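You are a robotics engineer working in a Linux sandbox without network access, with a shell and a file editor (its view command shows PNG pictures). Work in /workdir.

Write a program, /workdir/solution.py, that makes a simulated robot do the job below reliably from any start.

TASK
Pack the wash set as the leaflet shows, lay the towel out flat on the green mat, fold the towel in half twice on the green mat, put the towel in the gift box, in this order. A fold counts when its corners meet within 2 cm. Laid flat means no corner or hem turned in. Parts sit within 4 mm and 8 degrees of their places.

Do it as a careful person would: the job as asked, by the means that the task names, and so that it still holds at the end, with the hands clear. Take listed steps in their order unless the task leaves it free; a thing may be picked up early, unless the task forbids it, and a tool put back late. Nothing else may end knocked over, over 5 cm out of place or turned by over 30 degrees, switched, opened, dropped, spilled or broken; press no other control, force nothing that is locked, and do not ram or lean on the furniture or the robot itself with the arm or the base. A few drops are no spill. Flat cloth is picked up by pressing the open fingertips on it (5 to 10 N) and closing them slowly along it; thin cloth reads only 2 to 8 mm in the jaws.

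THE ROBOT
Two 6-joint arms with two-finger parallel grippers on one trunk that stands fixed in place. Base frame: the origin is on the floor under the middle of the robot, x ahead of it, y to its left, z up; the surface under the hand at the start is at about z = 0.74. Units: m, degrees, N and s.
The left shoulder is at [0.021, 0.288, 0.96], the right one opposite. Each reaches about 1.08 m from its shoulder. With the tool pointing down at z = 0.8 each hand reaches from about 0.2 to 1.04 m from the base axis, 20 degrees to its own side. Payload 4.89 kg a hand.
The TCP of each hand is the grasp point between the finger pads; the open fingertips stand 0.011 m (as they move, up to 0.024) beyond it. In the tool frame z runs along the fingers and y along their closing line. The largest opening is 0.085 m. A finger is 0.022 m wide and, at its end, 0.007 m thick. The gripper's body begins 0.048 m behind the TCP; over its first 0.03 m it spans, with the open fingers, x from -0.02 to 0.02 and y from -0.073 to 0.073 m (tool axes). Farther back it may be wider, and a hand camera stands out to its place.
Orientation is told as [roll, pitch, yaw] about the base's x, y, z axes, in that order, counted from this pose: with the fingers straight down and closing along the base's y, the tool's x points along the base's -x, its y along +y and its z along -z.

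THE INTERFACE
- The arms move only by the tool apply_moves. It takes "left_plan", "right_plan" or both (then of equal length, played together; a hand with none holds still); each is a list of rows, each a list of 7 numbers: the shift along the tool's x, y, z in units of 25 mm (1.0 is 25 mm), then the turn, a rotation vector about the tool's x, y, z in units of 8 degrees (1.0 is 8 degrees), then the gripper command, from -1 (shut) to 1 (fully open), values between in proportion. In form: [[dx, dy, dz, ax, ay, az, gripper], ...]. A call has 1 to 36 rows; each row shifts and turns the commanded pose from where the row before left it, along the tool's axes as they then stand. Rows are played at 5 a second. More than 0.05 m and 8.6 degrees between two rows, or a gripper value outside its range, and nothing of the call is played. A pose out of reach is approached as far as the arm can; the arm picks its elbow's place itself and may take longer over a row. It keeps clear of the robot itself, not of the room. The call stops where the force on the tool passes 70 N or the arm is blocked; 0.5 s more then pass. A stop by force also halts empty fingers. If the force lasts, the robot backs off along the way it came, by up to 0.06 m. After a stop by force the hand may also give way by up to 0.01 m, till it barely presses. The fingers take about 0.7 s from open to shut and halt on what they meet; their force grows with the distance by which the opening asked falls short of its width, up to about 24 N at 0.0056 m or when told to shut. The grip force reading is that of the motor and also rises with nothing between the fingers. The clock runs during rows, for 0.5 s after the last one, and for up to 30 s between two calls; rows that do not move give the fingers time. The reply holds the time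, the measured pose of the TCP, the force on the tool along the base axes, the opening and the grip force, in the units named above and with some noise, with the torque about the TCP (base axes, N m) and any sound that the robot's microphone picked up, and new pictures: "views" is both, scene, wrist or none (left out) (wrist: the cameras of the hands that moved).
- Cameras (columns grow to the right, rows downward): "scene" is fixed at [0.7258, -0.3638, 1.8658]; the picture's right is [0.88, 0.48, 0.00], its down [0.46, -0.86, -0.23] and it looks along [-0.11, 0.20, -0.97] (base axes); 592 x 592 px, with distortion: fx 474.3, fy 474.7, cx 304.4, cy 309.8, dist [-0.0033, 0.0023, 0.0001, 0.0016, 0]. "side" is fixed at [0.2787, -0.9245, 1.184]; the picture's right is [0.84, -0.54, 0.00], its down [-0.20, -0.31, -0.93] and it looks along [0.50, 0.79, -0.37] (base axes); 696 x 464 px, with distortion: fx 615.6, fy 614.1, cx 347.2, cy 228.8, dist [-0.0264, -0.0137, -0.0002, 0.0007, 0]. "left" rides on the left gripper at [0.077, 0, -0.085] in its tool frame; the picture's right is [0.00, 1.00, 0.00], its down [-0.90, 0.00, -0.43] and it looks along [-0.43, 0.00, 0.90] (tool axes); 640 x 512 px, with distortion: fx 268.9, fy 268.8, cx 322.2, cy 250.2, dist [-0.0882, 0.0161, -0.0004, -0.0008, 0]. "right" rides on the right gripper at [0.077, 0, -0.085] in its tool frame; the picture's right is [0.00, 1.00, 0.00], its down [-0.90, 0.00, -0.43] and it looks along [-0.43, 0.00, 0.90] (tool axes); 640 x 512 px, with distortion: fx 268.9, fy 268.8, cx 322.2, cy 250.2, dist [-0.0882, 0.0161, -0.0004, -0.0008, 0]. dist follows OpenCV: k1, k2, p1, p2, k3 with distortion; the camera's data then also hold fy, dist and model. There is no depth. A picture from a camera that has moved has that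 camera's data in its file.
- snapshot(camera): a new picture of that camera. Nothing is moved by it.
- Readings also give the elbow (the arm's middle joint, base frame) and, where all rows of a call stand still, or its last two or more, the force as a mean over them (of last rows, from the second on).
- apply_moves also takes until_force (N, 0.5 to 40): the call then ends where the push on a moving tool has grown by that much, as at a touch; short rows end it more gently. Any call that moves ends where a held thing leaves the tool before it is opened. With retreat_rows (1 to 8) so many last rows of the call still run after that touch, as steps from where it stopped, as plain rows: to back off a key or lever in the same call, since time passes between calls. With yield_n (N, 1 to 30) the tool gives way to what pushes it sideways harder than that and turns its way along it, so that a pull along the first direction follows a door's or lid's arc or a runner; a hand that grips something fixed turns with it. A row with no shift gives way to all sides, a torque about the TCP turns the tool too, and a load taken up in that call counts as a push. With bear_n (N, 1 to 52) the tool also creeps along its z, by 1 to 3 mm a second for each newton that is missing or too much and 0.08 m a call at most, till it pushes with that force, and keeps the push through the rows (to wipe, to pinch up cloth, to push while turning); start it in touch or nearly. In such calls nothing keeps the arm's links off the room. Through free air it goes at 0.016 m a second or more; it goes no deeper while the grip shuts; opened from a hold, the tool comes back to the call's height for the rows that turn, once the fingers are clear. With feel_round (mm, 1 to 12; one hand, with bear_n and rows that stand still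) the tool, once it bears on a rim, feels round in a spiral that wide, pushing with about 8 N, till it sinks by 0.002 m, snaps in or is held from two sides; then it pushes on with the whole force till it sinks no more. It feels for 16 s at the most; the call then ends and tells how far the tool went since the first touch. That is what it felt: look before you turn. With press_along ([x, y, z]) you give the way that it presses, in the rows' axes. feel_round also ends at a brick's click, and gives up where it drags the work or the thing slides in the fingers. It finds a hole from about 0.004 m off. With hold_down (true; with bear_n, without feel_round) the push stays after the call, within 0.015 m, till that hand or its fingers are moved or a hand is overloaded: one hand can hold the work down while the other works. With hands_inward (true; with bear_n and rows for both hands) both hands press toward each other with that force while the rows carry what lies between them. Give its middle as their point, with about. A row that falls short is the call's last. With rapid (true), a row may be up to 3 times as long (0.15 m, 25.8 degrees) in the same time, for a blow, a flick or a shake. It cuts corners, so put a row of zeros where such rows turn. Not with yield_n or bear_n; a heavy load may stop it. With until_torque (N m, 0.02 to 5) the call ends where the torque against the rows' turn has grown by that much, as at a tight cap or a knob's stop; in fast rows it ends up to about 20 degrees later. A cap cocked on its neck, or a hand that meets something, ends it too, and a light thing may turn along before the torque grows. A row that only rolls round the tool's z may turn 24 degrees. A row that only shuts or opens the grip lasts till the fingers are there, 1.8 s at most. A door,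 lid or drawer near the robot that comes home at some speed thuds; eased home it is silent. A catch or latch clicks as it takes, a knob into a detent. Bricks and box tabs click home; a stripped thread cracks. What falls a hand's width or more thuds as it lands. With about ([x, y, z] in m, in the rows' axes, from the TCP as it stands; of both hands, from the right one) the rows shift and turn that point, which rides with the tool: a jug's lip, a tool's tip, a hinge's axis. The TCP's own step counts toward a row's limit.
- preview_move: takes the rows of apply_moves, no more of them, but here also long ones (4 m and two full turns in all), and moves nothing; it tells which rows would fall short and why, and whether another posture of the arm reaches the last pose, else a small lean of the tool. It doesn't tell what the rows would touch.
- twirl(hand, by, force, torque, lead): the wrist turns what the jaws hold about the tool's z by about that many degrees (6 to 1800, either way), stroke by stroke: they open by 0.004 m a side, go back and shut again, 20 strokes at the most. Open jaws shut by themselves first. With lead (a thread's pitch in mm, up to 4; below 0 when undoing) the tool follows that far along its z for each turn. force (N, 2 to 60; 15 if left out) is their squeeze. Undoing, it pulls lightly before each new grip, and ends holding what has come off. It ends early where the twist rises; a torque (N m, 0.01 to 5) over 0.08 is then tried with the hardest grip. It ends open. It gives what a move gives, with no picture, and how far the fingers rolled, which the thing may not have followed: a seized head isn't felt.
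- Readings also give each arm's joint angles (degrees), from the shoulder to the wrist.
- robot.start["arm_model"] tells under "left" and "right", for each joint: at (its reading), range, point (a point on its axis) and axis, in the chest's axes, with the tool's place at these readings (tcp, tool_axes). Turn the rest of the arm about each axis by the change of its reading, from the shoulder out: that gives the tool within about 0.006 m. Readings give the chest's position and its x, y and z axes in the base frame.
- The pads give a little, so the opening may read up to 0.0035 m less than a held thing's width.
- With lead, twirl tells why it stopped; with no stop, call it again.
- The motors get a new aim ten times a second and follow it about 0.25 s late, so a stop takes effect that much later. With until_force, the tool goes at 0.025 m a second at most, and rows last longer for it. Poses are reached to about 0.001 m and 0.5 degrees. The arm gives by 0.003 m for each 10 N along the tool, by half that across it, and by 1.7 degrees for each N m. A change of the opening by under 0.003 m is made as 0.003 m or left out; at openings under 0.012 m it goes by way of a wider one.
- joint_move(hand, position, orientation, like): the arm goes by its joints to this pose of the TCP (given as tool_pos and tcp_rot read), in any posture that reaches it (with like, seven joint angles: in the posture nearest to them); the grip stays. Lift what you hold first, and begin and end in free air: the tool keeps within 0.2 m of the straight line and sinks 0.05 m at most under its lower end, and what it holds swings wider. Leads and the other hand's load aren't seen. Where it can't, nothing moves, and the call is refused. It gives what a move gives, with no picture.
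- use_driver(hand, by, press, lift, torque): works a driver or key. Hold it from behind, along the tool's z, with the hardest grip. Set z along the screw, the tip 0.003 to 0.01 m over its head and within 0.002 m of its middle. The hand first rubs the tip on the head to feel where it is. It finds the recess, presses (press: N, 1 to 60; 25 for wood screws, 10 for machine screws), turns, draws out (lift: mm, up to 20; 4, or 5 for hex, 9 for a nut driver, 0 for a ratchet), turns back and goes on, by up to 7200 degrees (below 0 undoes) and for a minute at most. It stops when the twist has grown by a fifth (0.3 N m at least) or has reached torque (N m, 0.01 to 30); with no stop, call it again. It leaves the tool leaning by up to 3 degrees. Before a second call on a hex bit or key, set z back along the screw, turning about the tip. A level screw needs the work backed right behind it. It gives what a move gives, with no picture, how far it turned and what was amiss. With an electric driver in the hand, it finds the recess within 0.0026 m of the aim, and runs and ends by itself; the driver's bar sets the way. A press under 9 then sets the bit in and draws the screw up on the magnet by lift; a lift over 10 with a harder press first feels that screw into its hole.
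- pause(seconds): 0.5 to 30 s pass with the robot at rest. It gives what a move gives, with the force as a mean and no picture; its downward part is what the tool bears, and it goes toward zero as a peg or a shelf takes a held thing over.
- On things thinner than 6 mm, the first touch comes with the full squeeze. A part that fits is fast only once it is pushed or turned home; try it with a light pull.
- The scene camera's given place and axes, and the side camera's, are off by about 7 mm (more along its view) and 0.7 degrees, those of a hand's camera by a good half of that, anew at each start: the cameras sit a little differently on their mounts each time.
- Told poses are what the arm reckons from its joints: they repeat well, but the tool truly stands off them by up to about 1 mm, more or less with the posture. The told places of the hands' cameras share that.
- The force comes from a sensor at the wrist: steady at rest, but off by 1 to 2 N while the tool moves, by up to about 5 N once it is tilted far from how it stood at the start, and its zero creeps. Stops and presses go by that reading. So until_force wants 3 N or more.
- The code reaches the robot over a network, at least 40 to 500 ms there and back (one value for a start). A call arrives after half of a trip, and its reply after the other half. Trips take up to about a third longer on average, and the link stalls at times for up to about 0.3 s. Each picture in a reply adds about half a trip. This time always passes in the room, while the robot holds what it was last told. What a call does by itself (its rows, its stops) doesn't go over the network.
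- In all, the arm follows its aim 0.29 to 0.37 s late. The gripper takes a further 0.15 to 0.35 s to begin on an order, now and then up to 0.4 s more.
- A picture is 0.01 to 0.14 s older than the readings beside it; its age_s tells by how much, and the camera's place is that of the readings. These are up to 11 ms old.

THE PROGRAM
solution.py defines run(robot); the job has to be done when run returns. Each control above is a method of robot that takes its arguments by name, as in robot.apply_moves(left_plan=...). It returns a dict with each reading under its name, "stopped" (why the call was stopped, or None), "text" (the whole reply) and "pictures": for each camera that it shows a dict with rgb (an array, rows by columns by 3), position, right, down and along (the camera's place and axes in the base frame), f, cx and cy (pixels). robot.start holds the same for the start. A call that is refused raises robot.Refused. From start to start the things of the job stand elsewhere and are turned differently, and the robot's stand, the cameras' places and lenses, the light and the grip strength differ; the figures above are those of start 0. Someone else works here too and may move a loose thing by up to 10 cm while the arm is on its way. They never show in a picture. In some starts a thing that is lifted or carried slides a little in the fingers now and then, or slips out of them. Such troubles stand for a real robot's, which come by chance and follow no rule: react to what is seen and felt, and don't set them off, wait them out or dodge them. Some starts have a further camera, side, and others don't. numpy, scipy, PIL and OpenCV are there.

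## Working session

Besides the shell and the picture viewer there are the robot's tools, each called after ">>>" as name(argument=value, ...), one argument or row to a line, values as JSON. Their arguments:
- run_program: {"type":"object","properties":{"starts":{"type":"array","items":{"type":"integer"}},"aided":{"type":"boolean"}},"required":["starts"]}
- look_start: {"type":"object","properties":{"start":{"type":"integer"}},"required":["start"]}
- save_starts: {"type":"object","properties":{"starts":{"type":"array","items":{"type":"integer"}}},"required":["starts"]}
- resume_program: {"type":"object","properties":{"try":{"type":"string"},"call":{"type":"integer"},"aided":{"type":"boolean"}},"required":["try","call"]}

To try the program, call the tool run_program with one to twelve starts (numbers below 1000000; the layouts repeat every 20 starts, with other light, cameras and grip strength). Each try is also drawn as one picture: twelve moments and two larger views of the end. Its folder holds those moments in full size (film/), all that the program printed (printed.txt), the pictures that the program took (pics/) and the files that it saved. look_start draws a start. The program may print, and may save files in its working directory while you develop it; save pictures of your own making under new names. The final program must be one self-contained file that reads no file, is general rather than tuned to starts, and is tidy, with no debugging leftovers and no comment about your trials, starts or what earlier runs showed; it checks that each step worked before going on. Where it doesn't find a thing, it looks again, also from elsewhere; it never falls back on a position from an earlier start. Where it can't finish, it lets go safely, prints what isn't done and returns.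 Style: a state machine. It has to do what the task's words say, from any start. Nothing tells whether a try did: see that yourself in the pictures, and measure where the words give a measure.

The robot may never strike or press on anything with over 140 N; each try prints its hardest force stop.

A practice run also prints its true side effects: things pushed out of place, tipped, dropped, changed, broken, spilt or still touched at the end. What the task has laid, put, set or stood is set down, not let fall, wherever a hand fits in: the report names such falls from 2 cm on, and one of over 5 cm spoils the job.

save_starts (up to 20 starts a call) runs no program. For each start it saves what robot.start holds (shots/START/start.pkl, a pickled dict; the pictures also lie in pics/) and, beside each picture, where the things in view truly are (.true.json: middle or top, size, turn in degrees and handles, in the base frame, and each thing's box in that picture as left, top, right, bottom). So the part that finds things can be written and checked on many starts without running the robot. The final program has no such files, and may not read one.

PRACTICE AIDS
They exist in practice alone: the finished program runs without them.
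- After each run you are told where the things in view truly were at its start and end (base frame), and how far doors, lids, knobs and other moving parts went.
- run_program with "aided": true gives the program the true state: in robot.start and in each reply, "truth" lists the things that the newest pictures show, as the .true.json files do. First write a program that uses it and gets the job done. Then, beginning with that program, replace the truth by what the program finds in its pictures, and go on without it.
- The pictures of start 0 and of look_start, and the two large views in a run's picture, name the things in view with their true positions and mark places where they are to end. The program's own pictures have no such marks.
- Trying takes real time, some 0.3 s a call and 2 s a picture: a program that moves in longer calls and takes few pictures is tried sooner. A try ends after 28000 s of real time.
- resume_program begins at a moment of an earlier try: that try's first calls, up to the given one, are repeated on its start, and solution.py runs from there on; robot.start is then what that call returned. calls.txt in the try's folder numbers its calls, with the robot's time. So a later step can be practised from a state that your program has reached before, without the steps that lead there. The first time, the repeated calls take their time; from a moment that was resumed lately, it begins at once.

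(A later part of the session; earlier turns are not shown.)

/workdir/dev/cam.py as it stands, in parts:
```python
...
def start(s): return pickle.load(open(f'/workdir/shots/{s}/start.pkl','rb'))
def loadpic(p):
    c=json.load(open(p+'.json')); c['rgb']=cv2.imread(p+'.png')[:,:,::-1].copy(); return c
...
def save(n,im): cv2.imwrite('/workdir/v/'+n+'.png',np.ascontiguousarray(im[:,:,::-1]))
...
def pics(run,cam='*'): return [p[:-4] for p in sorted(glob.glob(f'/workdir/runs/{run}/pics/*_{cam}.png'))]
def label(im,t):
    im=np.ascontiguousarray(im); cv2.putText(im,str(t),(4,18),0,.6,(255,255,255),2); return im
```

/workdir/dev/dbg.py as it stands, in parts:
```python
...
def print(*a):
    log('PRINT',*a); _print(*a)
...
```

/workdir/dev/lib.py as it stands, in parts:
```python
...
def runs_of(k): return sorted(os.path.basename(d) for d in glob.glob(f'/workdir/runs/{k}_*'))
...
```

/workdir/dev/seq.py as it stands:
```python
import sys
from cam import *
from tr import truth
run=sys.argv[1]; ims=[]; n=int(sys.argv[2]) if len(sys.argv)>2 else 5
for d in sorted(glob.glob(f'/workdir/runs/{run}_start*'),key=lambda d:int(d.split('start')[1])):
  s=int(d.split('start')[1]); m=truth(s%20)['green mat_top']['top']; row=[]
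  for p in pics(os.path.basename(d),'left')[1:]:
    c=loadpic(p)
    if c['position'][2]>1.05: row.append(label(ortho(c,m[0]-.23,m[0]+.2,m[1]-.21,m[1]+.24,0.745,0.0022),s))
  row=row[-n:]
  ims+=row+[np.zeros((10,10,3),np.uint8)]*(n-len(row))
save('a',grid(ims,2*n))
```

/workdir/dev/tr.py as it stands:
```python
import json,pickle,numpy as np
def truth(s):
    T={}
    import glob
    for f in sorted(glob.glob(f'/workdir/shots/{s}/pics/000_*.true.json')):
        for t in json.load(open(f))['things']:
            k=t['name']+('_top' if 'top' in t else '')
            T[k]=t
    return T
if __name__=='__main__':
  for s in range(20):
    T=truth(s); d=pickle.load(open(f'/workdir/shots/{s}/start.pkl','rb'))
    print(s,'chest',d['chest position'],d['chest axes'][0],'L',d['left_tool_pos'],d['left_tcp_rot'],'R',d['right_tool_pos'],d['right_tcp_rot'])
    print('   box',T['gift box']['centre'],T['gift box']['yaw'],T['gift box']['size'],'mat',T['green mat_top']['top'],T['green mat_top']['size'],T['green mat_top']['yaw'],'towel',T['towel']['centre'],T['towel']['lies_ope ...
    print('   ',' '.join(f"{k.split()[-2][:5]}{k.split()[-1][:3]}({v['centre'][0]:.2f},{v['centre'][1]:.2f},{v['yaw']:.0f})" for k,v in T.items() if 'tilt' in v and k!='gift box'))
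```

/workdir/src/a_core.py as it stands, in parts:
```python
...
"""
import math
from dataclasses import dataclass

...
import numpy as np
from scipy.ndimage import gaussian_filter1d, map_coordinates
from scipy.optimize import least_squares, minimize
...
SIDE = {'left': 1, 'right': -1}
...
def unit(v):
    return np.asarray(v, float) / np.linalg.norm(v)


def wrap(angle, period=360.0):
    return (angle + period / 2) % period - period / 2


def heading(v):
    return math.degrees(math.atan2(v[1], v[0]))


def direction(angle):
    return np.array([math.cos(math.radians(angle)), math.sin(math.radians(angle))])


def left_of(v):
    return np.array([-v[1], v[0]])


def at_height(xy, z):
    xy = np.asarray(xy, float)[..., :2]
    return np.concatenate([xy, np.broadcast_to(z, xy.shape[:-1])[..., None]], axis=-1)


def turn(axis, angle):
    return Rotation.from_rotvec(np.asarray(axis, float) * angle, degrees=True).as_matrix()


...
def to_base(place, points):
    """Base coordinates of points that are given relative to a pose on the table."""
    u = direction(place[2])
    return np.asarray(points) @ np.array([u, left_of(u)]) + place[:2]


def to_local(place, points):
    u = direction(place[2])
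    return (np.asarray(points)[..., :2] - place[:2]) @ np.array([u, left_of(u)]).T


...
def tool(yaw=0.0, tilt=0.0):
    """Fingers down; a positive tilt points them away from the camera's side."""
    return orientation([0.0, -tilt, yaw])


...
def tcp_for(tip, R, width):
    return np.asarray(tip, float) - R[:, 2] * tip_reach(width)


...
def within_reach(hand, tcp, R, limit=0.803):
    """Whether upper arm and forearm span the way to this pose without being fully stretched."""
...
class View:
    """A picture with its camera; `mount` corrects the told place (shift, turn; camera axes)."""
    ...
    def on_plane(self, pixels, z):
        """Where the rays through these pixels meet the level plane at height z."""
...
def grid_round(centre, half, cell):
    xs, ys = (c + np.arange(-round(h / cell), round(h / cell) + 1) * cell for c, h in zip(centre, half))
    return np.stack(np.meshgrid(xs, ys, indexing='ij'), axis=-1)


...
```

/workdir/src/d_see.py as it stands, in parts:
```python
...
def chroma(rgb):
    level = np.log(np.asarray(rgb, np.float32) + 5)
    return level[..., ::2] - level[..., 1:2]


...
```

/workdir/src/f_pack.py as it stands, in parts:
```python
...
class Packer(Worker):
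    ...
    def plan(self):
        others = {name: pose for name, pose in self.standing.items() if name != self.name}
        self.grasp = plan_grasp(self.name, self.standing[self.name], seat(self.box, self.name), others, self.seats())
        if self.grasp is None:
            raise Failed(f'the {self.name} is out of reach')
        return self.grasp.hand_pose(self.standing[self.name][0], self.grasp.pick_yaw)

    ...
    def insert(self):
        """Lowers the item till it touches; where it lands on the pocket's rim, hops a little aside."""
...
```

```bash
cd /workdir/dev; python3 seq.py 007 5; cat cam.py
```

```text
import numpy as np,cv2,pickle,json
def proj(c,P):
    P=np.asarray(P,float); d=P-np.array(c['position'])
    x=d@np.array(c['right']);y=d@np.array(c['down']);z=d@np.array(c['along'])
    x=x/z;y=y/z;k1,k2,p1,p2,k3=c['dist'];r2=x*x+y*y;q=1+k1*r2+k2*r2*r2+k3*r2**3
    return np.stack([c['f']*(x*q+2*p1*x*y+p2*(r2+2*x*x))+c['cx'],c['fy']*(y*q+p1*(r2+2*y*y)+2*p2*x*y)+c['cy']],-1)
def ortho(c,x0,x1,y0,y1,z,res):
    xs=np.arange(x1,x0,-res);ys=np.arange(y1,y0,-res)
    X,Y=np.meshgrid(xs,ys,indexing='ij')
    uv=proj(c,np.stack([X,Y,np.full_like(X,z)],-1)).astype(np.float32)
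    return cv2.remap(c['rgb'],uv[...,0],uv[...,1],cv2.INTER_CUBIC)
def start(s): return pickle.load(open(f'/workdir/shots/{s}/start.pkl','rb'))
def loadpic(p):
    c=json.load(open(p+'.json')); c['rgb']=cv2.imread(p+'.png')[:,:,::-1].copy(); return c
def grid(ims,n):
    H=max(i.shape[0] for i in ims);W=max(i.shape[1] for i in ims)
    ims=[cv2.copyMakeBorder(i,0,H-i.shape[0],0,W-i.shape[1],0) for i in ims]
    while len(ims)%n: ims.append(np.zeros_like(ims[0]))
    return np.vstack([np.hstack(ims[i:i+n]) for i in range(0,len(ims),n)])
def save(n,im): cv2.imwrite('/workdir/v/'+n+'.png',np.ascontiguousarray(im[:,:,::-1]))
import glob,os,re
def pics(run,cam='*'): return [p[:-4] for p in sorted(glob.glob(f'/workdir/runs/{run}/pics/*_{cam}.png'))]
def label(im,t):
    im=np.ascontiguousarray(im); cv2.putText(im,str(t),(4,18),0,.6,(255,255,255),2); return im
```

View /workdir/v/a.png

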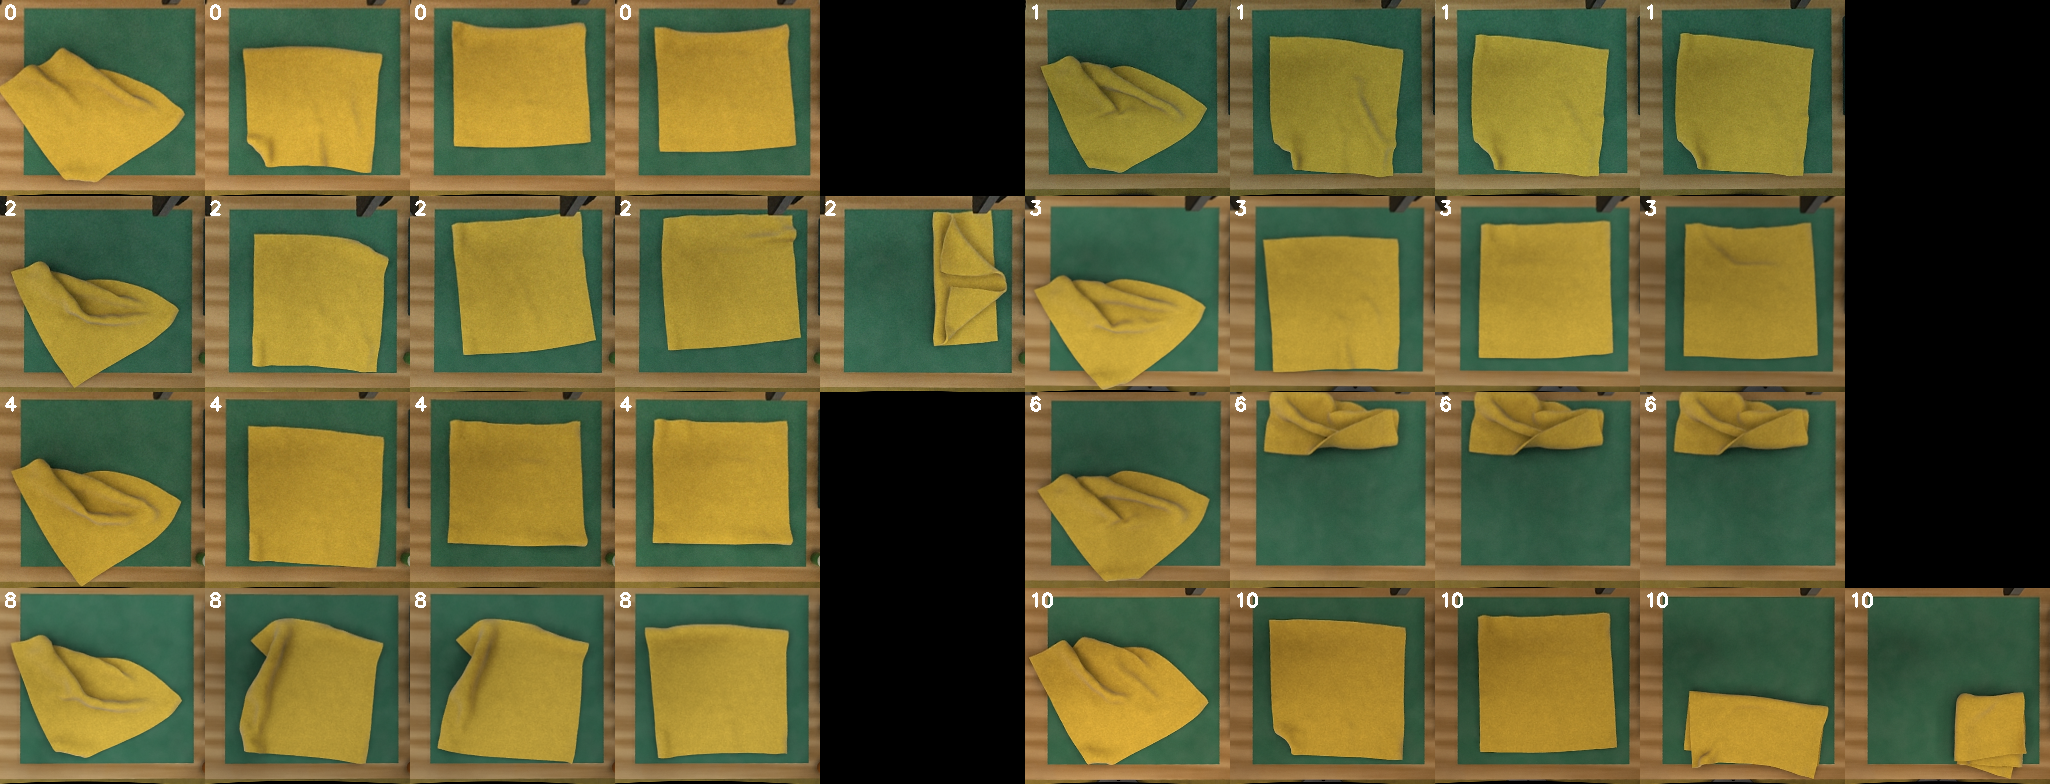

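View /workdir/start0/pics/000_scene.png

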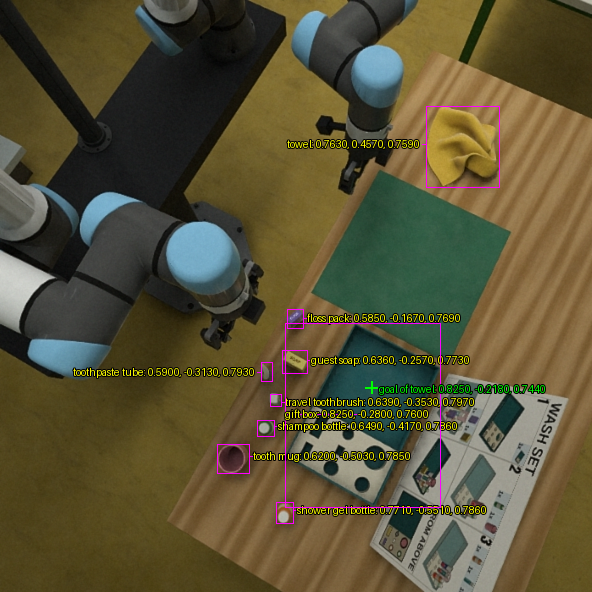

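```bash
cd /workdir; ls runs/007_start6; cut -c1-330 runs/007_start6/log.txt | sed -n 8,22p; sed -n 1,59p dev/base0.py | grep -n "def log" -A8
```

```text
calls.txt
film
film.png
log.txt
pics
printed.txt
solution.py
[] t=26.3 real=120 l p=[0.7502, 0.3554, 1.0] r=[-0.1, -0.3, -0.1] F=[0.1, -0.5, 0.0] gap=0.0852 gf=0.2 r p=[0.4999, -0.3515, 1.0498] r=[0.0, 0.0, 0.0] F=[-0.2, 0.4, 0.6] gap=0.0852 gf=0.0 
[over] t=28.2 real=124 l p=[0.8601, 0.2649, 1.0491] r=[0.0, 0.3, -0.1] F=[-0.3, -0.3, 0.0] gap=0.0852 gf=0.0 
   corners ([[0.853, 0.423, 0.747], [0.854, 0.312, 0.745], [0.833, 0.043, 0.745], [0.683, 0.248, 0.744]], 0.68)
[above] t=33.8 real=137 l p=[0.6729, 0.2035, 0.7693] r=[-3.4, -0.2, 49.2] F=[0.1, -0.2, 2.4] gap=0.0452 gf=0.1 r p=[0.8315, 0.0698, 0.7699] r=[3.3, -1.8, 49.2] F=[-0.5, 0.1, 0.2] gap=0.0452 gf=0.1 
[pinch] t=42.9 real=200 r p=[0.8295, 0.0723, 0.7692] r=[3.7, -2.2, 49.3] F=[-3.2, 4.2, 7.8] gap=0.0044 gf=43.3 l p=[0.6747, 0.2019, 0.7697] r=[-3.5, -0.2, 49.3] F=[2.4, -3.3, 6.9] gap=0.0064 gf=11.3 
GAP 0.045 [0.0044, 0.0064]
[far] t=46.8 real=229 l p=[0.9958, 0.2898, 1.0869] r=[0.1, -27.7, -0.1] F=[-0.6, -1.3, 1.1] gap=0.0056 gf=7.9 r p=[0.9505, 0.1213, 1.0793] r=[-0.6, -62.9, 0.5] F=[1.4, -1.7, 0.1] gap=0.004 gf=43.8 
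[laid] t=48.2 real=237 l p=[0.997, 0.2884, 1.0695] r=[-0.1, -26.9, 0.2] F=[-0.5, -0.7, 1.1] gap=0.0056 gf=8.1 r p=[0.9549, 0.1196, 1.0721] r=[-0.3, -63.8, 0.5] F=[0.9, -1.9, -0.3] gap=0.004 gf=43.9 
[rel] t=50.5 real=249 l p=[0.9964, 0.2883, 1.1012] r=[-0.1, -26.9, 0.1] F=[-0.4, -1.2, 0.6] gap=0.0456 gf=0.0 r p=[0.9527, 0.1185, 1.0875] r=[-0.3, -63.8, 0.7] F=[1.5, -2.1, 0.1] gap=0.0452 gf=0.1 
[] t=55.2 real=255 l p=[0.7502, 0.3543, 1.0003] r=[0.2, -0.1, 0.0] F=[-0.1, 0.0, -0.1] gap=0.0848 gf=0.0 r p=[0.4993, -0.3493, 1.0484] r=[-0.1, -0.6, 0.1] F=[0.1, -0.1, 0.3] gap=0.0832 gf=0.1 
[over] t=57.0 real=259 l p=[0.8599, 0.2648, 1.0498] r=[-0.1, 0.0, 0.0] F=[-0.3, -0.3, -0.4] gap=0.0848 gf=0.2 
   corners ([[1.032, 0.34, 0.747], [0.993, 0.097, 0.745], [1.009, 0.11, 0.782], [0.94, 0.375, 0.745]], 0.35)
[above] t=61.8 real=267 l p=[0.9599, 0.3513, 0.8662] r=[-3.0, -2.1, 18.7] F=[0.0, -0.5, 0.5] gap=0.0488 gf=0.0 r p=[0.9858, 0.1353, 0.8611] r=[9.4, -65.3, 10.0] F=[1.1, -2.2, 0.4] gap=0.0488 gf=0.1 
[pinch] t=63.5 real=270 r p=[0.9858, 0.135, 0.8611] r=[9.6, -65.6, 9.9] F=[1.1, -2.6, 0.0] gap=0.0449 gf=0.0 l p=[0.9602, 0.3514, 0.8629] r=[-3.0, -2.1, 18.7] F=[-0.3, -0.5, 0.7] gap=0.0449 gf=0.2 
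GAP 0.045 [0.0449, 0.0449]
19:    def log(s,tag,hs):
20-        L=s.last
21-        print(f"[{tag}] t={L['t']:.1f} real={time.time()-s.t0:.0f}", *[f"{h[0]} p={L[h+'_tool_pos']} r={L[h+'_tcp_rot']} F={L[h+'_force']} gap={L[h+'_finger_gap']} gf={L[h+'_grip_force']}" for h in hs], L['stopped'] or '')
22-    def move(s, *segs, tag='', **kw):
23-        """seg: dict(left=(p,R,w), right=..., v=speed, n=rows)"""
24-        hs = [h for h in ('left', 'right') if any(h in g for g in segs)]
25-        cur = {h: list(s.pose(h)) + [s.grip[h]] for h in hs}
26-        rows = {h: [] for h in hs}
27-        for g in segs:
```

```bash
cd /workdir/dev; cat > t11.py <<'E'
from lib import *
def lean(hand,tip,R,mode='radial'):
    o=unit(np.array(tip[:2])-(0.06,0.42*SIDE[hand])) if mode=='radial' else np.array([1.,0])
    for a in range(0,80):
        Q=turn(at_height(-left_of(o),0.),a)@R
        if within_reach(hand,tcp_for(tip,Q,0),Q,0.80): return a
    return 99
for s in range(20):
    m=truth(s)['green mat_top']['top']; c=truth(s)['towel']['own_corners'][2]
    fr=[m[0]+0.115,m[1]-0.135,.745]; pk=[m[0]+0.055,m[1]-0.125,.75]
    print(s,m[:2],'far-right corner',lean('right',fr,tool()),lean('right',fr,tool(),'f'),' far packet',lean('right',pk,tool()),lean('right',pk,tool(),'f'),'corner2',c[:2])
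E
python3 t11.py
```

```text
0 [0.77, 0.105] far-right corner 1 1  far packet 0 0 corner2 [0.751, 0.326]
1 [0.72, 0.105] far-right corner 0 0  far packet 0 0 corner2 [0.681, 0.243]
2 [0.82, 0.155] far-right corner 16 19  far packet 5 6 corner2 [0.729, 0.309]
3 [0.67, 0.205] far-right corner 0 0  far packet 0 0 corner2 [0.535, 0.32]
4 [0.82, 0.105] far-right corner 11 13  far packet 0 0 corner2 [0.7, 0.261]
5 [0.82, 0.105] far-right corner 11 13  far packet 0 0 corner2 [0.737, 0.278]
6 [0.87, 0.205] far-right corner 37 99  far packet 22 26 corner2 [0.746, 0.35]
7 [0.77, 0.205] far-right corner 12 14  far packet 2 2 corner2 [0.785, 0.388]
8 [0.87, 0.055] far-right corner 18 19  far packet 6 6 corner2 [0.829, 0.259]
9 [0.77, 0.055] far-right corner 0 0  far packet 0 0 corner2 [0.687, 0.219]
10 [0.67, 0.005] far-right corner 0 0  far packet 0 0 corner2 [0.693, 0.193]
11 [0.87, 0.055] far-right corner 18 19  far packet 6 6 corner2 [0.768, 0.228]
12 [0.67, 0.055] far-right corner 0 0  far packet 0 0 corner2 [0.589, 0.168]
13 [0.77, 0.105] far-right corner 1 1  far packet 0 0 corner2 [0.686, 0.24]
14 [0.82, 0.005] far-right corner 3 4  far packet 0 0 corner2 [0.781, 0.162]
15 [0.87, 0.055] far-right corner 18 19  far packet 6 6 corner2 [0.777, 0.223]
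16 [0.67, 0.105] far-right corner 0 0  far packet 0 0 corner2 [0.677, 0.244]
17 [0.82, 0.205] far-right corner 23 27  far packet 11 13 corner2 [0.821, 0.318]
18 [0.72, 0.105] far-right corner 0 0  far packet 0 0 corner2 [0.664, 0.226]
19 [0.82, 0.105] far-right corner 11 13  far packet 0 0 corner2 [0.8, 0.292]
```

```bash
cd /workdir/dev; cat > t12.py <<'E'
from lib import *
for r in runs_of('006')+runs_of('007'):
    s=int(r.split('start')[1]); m=np.array(truth(s%20)['green mat_top']['top'][:2])
    P=[loadpic(p) for p in pics(r,'left')[1:]]; P=[c for c in P if c['position'][2]>1.05]
    if not P: continue
    v=View(P[0]); g=grid_round(m+(0,0.05),(0.2,0.25),0.002); im=cv2.GaussianBlur(v.plan(v.rgb,g,0.745),(0,0),1)
    c=chroma(im); f=-c.sum(-1)
    wood=v.plan(v.rgb,grid_round(m+(-0.2,0.),(0.008,0.3),0.002),0.74).reshape(-1,3)
    red=c[...,0]>-0.1; T=red&(f>0.55); W=red&(f<0.45)
    q=lambda a:np.round(np.percentile(a,[1,50,99]),2)
    print(s,'towel f',q(f[T]),'rg',q(c[...,0][T]),'wood f',q(f[W]),'rg',q(c[...,0][W]),'mat',np.round(np.median(c[~red],0),2),np.median(im[T],0))
E
python3 t12.py
```

```text
0 towel f [0.58 0.78 0.83] rg [-0.03  0.22  0.25] wood f [0.15 0.21 0.43] rg [-0.05  0.26  0.31] mat [-0.5  -0.29] [198. 159.  57.]
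1 towel f [0.58 0.85 0.9 ] rg [-0.05  0.11  0.14] wood f [0.18 0.27 0.4 ] rg [-0.06  0.15  0.2 ] mat [-0.63 -0.24] [141. 127.  47.]
10 towel f [0.57 0.8  0.84] rg [-0.02  0.24  0.28] wood f [0.11 0.2  0.43] rg [0.03 0.29 0.33] mat [-0.47 -0.32] [193. 151.  52.]
12 towel f [0.57 0.78 0.83] rg [-0.03  0.2   0.24] wood f [0.08 0.19 0.42] rg [-0.06  0.24  0.3 ] mat [-0.54 -0.26] [145. 118.  43.]
13 towel f [0.57 0.79 0.83] rg [-0.03  0.24  0.28] wood f [0.09 0.2  0.42] rg [0.   0.29 0.34] mat [-0.47 -0.31] [189. 147.  50.]
16 towel f [0.57 0.78 0.83] rg [-0.03  0.17  0.2 ] wood f [0.14 0.22 0.41] rg [-0.05  0.21  0.26] mat [-0.54 -0.26] [191. 160.  60.]
2 towel f [0.57 0.79 0.83] rg [-0.05  0.16  0.2 ] wood f [0.07 0.21 0.4 ] rg [-0.05  0.2   0.26] mat [-0.56 -0.25] [177. 150.  56.]
4 towel f [0.57 0.81 0.87] rg [-0.04  0.21  0.25] wood f [0.18 0.23 0.4 ] rg [0.03 0.25 0.3 ] mat [-0.51 -0.32] [171. 137.  48.]
5 towel f [0.56 0.75 0.8 ] rg [-0.03  0.23  0.27] wood f [0.13 0.18 0.42] rg [-0.03  0.26  0.32] mat [-0.49 -0.27] [180. 142.  51.]
9 towel f [0.57 0.77 0.81] rg [0.   0.18 0.21] wood f [0.09 0.19 0.4 ] rg [-0.05  0.22  0.27] mat [-0.55 -0.23] [157. 130.  49.]
0 towel f [0.59 0.79 0.83] rg [0.   0.22 0.25] wood f [0.15 0.21 0.43] rg [-0.06  0.26  0.31] mat [-0.51 -0.29] [204. 164.  57.]
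1 towel f [0.59 0.85 0.9 ] rg [-0.04  0.1   0.14] wood f [0.17 0.27 0.41] rg [-0.07  0.15  0.2 ] mat [-0.64 -0.24] [143. 128.  47.]
10 towel f [0.58 0.81 0.84] rg [-0.01  0.24  0.27] wood f [0.12 0.2  0.36] rg [0.08 0.29 0.33] mat [-0.47 -0.32] [198. 155.  52.]
2 towel f [0.57 0.79 0.84] rg [-0.03  0.16  0.2 ] wood f [0.06 0.21 0.39] rg [-0.04  0.2   0.26] mat [-0.57 -0.25] [171. 145.  53.]
3 towel f [0.57 0.78 0.81] rg [-0.01  0.18  0.21] wood f [0.09 0.21 0.41] rg [-0.05  0.22  0.28] mat [-0.54 -0.25] [194. 160.  60.]
4 towel f [0.57 0.82 0.87] rg [-0.03  0.21  0.25] wood f [0.16 0.23 0.41] rg [0.02 0.25 0.3 ] mat [-0.51 -0.32] [177. 143.  49.]
6 towel f [0.57 0.78 0.82] rg [-0.01  0.2   0.24] wood f [0.14 0.19 0.39] rg [0.02 0.25 0.29] mat [-0.52 -0.27] [172. 139.  50.]
8 towel f [0.57 0.76 0.8 ] rg [-0.02  0.17  0.21] wood f [0.15 0.2  0.41] rg [-0.07  0.21  0.26] mat [-0.55 -0.23] [187. 157.  60.]
```

```bash
cd /workdir; cat > src/e_cloth.py <<'E'
# ---------------------------------------------------------------- seeing the towel

TOWEL = 0.30
LAYER = 0.006
TABLE_EDGE = -0.22        # the table's near edge, counted from the mat's middle


class Outline:
    """The towel's outline from above: points 2 mm apart, anticlockwise."""

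    def __init__(self, points):
        points = gaussian_filter1d(points, 1.5, axis=0, mode='wrap')
        area = cv2.contourArea(points.astype(np.float32), True)
        ring = np.vstack([points, points[:1]])[::1 if area > 0 else -1]
        run = np.concatenate([[0], np.cumsum(np.linalg.norm(np.diff(ring, axis=0), axis=1))])
        self.points = np.stack([np.interp(np.arange(0, run[-1], 0.002), run, column) for column in ring.T], axis=1)
        self.area = abs(area)
        moments = cv2.moments(self.points.astype(np.float32) * 1000)
        self.middle = np.array([moments['m10'], moments['m01']]) / moments['m00'] / 1000

    def vertices(self, span=7):
        """Index and turning angle of each outward corner."""
        before = self.points - np.roll(self.points, span, axis=0)
        after = np.roll(before, -span, axis=0)
        angle = wrap(np.degrees(np.arctan2(*after.T[::-1]) - np.arctan2(*before.T[::-1])))
        peaks = (angle > 25) & (angle >= maximum_filter1d(angle, 2 * span + 1, mode='wrap'))
        return [(i, angle[i]) for i in np.flatnonzero(peaks)]

    def inward(self, i, span=15):
        """The direction that halves the corner at this index."""
        legs = self.points[[i - span, (i + span) % len(self.points)]] - self.points[i]
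        return unit(unit(legs[0]) + unit(legs[1]))

    def near_hem(self):
        """Right and left end of the best straight stretch that faces the robot, or None."""
        best = (0.12, None)
        for (i, _), (k, _) in itertools.permutations(self.vertices(), 2):
            stretch = np.roll(self.points, -i, axis=0)[:(k - i) % len(self.points) + 1]
            left, right = stretch[0], stretch[-1]
            length, skew = np.linalg.norm(left - right), abs(wrap(heading(left - right) - 90))
            bow = abs((stretch - right) @ left_of(unit(left - right))).max()
            score = length - 3 * max(bow - 0.008, 0) - skew / 600
            if 0.17 < length < 1.05 * TOWEL and skew < 58 and score > best[0]:
                best = (score, (right, left))
        return best[1]

    def edge(self, point, inward):
        """Where a finger that comes along `inward` toward this point meets the cloth."""
        offsets = self.points - point
        lane = (abs(offsets @ left_of(inward)) < 0.01) & (np.linalg.norm(offsets, axis=1) < 0.06)
        return point + inward * (offsets[lane] @ inward).min(initial=0.06)

    def corners(self):
        """Near right, far right, far left and near left corner, taking the shape for a rectangle."""
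        yaw = wrap(cv2.minAreaRect(self.points.astype(np.float32) * 1000)[2], 90)
        return np.array([self.points[(self.points @ direction(yaw + angle)).argmax()] for angle in (-135, -45, 45, 135)])

    def sides(self):
        """Lengths of the right, far, left and near side."""
        corners = self.corners()
        return np.linalg.norm(np.roll(corners, -1, axis=0) - corners, axis=1)


def find_towel(view, mat, z):
    """The outline of the largest yellow patch on the table, taken to lie at height z, or None."""
    rgb = cv2.GaussianBlur(view.rgb, (0, 0), 0.6)
    red, blue = np.moveaxis(chroma(rgb), -1, 0)
    yellow = np.minimum(-red - blue - 0.52, red + 0.02)
    yellow[(view.hidden > 0) | (rgb[..., 0] < 40)] = -0.3
    grid = to_base(mat, grid_round((0.055, 0.09), (0.27, 0.39), 0.001))
    mask = (view.plan(yellow, grid, z) > 0).astype(np.uint8)
    mask = cv2.morphologyEx(cv2.morphologyEx(mask, cv2.MORPH_OPEN, np.ones((3, 3))), cv2.MORPH_CLOSE, np.ones((5, 5)))
    contours, _ = cv2.findContours(mask, cv2.RETR_EXTERNAL, cv2.CHAIN_APPROX_NONE)
    largest = max(contours, key=cv2.contourArea, default=None)
    if largest is None or cv2.contourArea(largest) < 8000:
        return None
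    return Outline(grid[largest[:, 0, 1], largest[:, 0, 0]])


E
python3 - <<'E'
s=open('src/a_core.py').read()
s=s.replace("import math\n","import itertools\nimport math\n").replace("gaussian_filter1d, map_coordinates","gaussian_filter1d, map_coordinates, maximum_filter1d")
open('src/a_core.py','w').write(s)
E
cd dev; cat > t13.py <<'E'
from lib import *
def draw(v,mat,O,res=0.002,cx=0.03,cy=0.09,hx=0.27,hy=0.33):
    g=to_base(mat,grid_round((cx,cy),(hx,hy),res))[::-1,::-1]; im=np.ascontiguousarray(v.plan(v.rgb,g,0.745))
    px=lambda p:tuple(int(round(x)) for x in (((cx+hx,cy+hy)-to_local(mat,p))/res)[::-1])
    if O is not None:
        for p in O.points[::2]: cv2.circle(im,px(p),0,(255,0,0))
        for i,a in O.vertices(): cv2.circle(im,px(O.points[i]),3,(255,255,255))
        h=O.near_hem()
        if h is not None: cv2.line(im,px(h[0]),px(h[1]),(0,0,255),1)
    return im
if __name__=='__main__':
    ims=[]
    for r in runs_of('007'):
        s=int(r.split('start')[1]); m=np.array([*truth(s%20)['green mat_top']['top'][:2],0])
        P=[loadpic(p) for p in pics(r,'left')]; P=[c for c in P if c['position'][2]>1.0][:3]
        for c in P:
            v=View(c); O=find_towel(v,m,0.745); ims.append(label(draw(v,m,O),s))
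            if O: print(s,round(O.area/0.09,3),np.round(O.sides(),3))
    save('a',grid(ims,6))
E
python3 t13.py | tr '\n' ';'; python3 - <<'E'
import sys; sys.path.insert(0,'/workdir/dev')
from lib import *
v=View(start(0)['pictures']['scene']); print(v.on_plane([[437,53],[168,520],[591,122]],0.74)-[.77,.105])
E
```

```text
0 0.415 [0.184 0.161 0.134 0.208];0 0.763 [0.304 0.165 0.248 0.295];0 0.802 [0.255 0.301 0.258 0.225];1 0.346 [0.158 0.129 0.155 0.223];1 0.627 [0.183 0.205 0.244 0.285];1 0.863 [0.274 0.289 0.292 0.216];10 0.382 [0.179 0.142 0.119 0.226];10 0.763 [0.181 0.255 0.262 0.295];10 0.942 [0.288 0.292 0.298 0.238];2 0.322 [0.149 0.173 0.092 0.222];2 0.609 [0.117 0.265 0.281 0.284];2 0.888 [0.251 0.294 0.287 0.266];3 0.336 [0.157 0.129 0.152 0.223];3 0.631 [0.148 0.237 0.25  0.285];3 0.921 [0.282 0.29  0.288 0.27 ];4 0.364 [0.164 0.136 0.151 0.227];4 0.644 [0.149 0.237 0.279 0.283];4 0.953 [0.281 0.295 0.292 0.277];6 0.342 [0.159 0.133 0.154 0.224];6 0.648 [0.18  0.211 0.246 0.287];6 0.34 [0.063 0.281 0.125 0.292];8 0.225 [0.202 0.084 0.164 0.113];8 0.659 [0.14  0.262 0.251 0.295];8 0.843 [0.261 0.252 0.282 0.259];[[-0.1985517   0.59497356]
 [-0.21064499 -0.79546019]
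 [ 0.25782863  0.59195479]]
```

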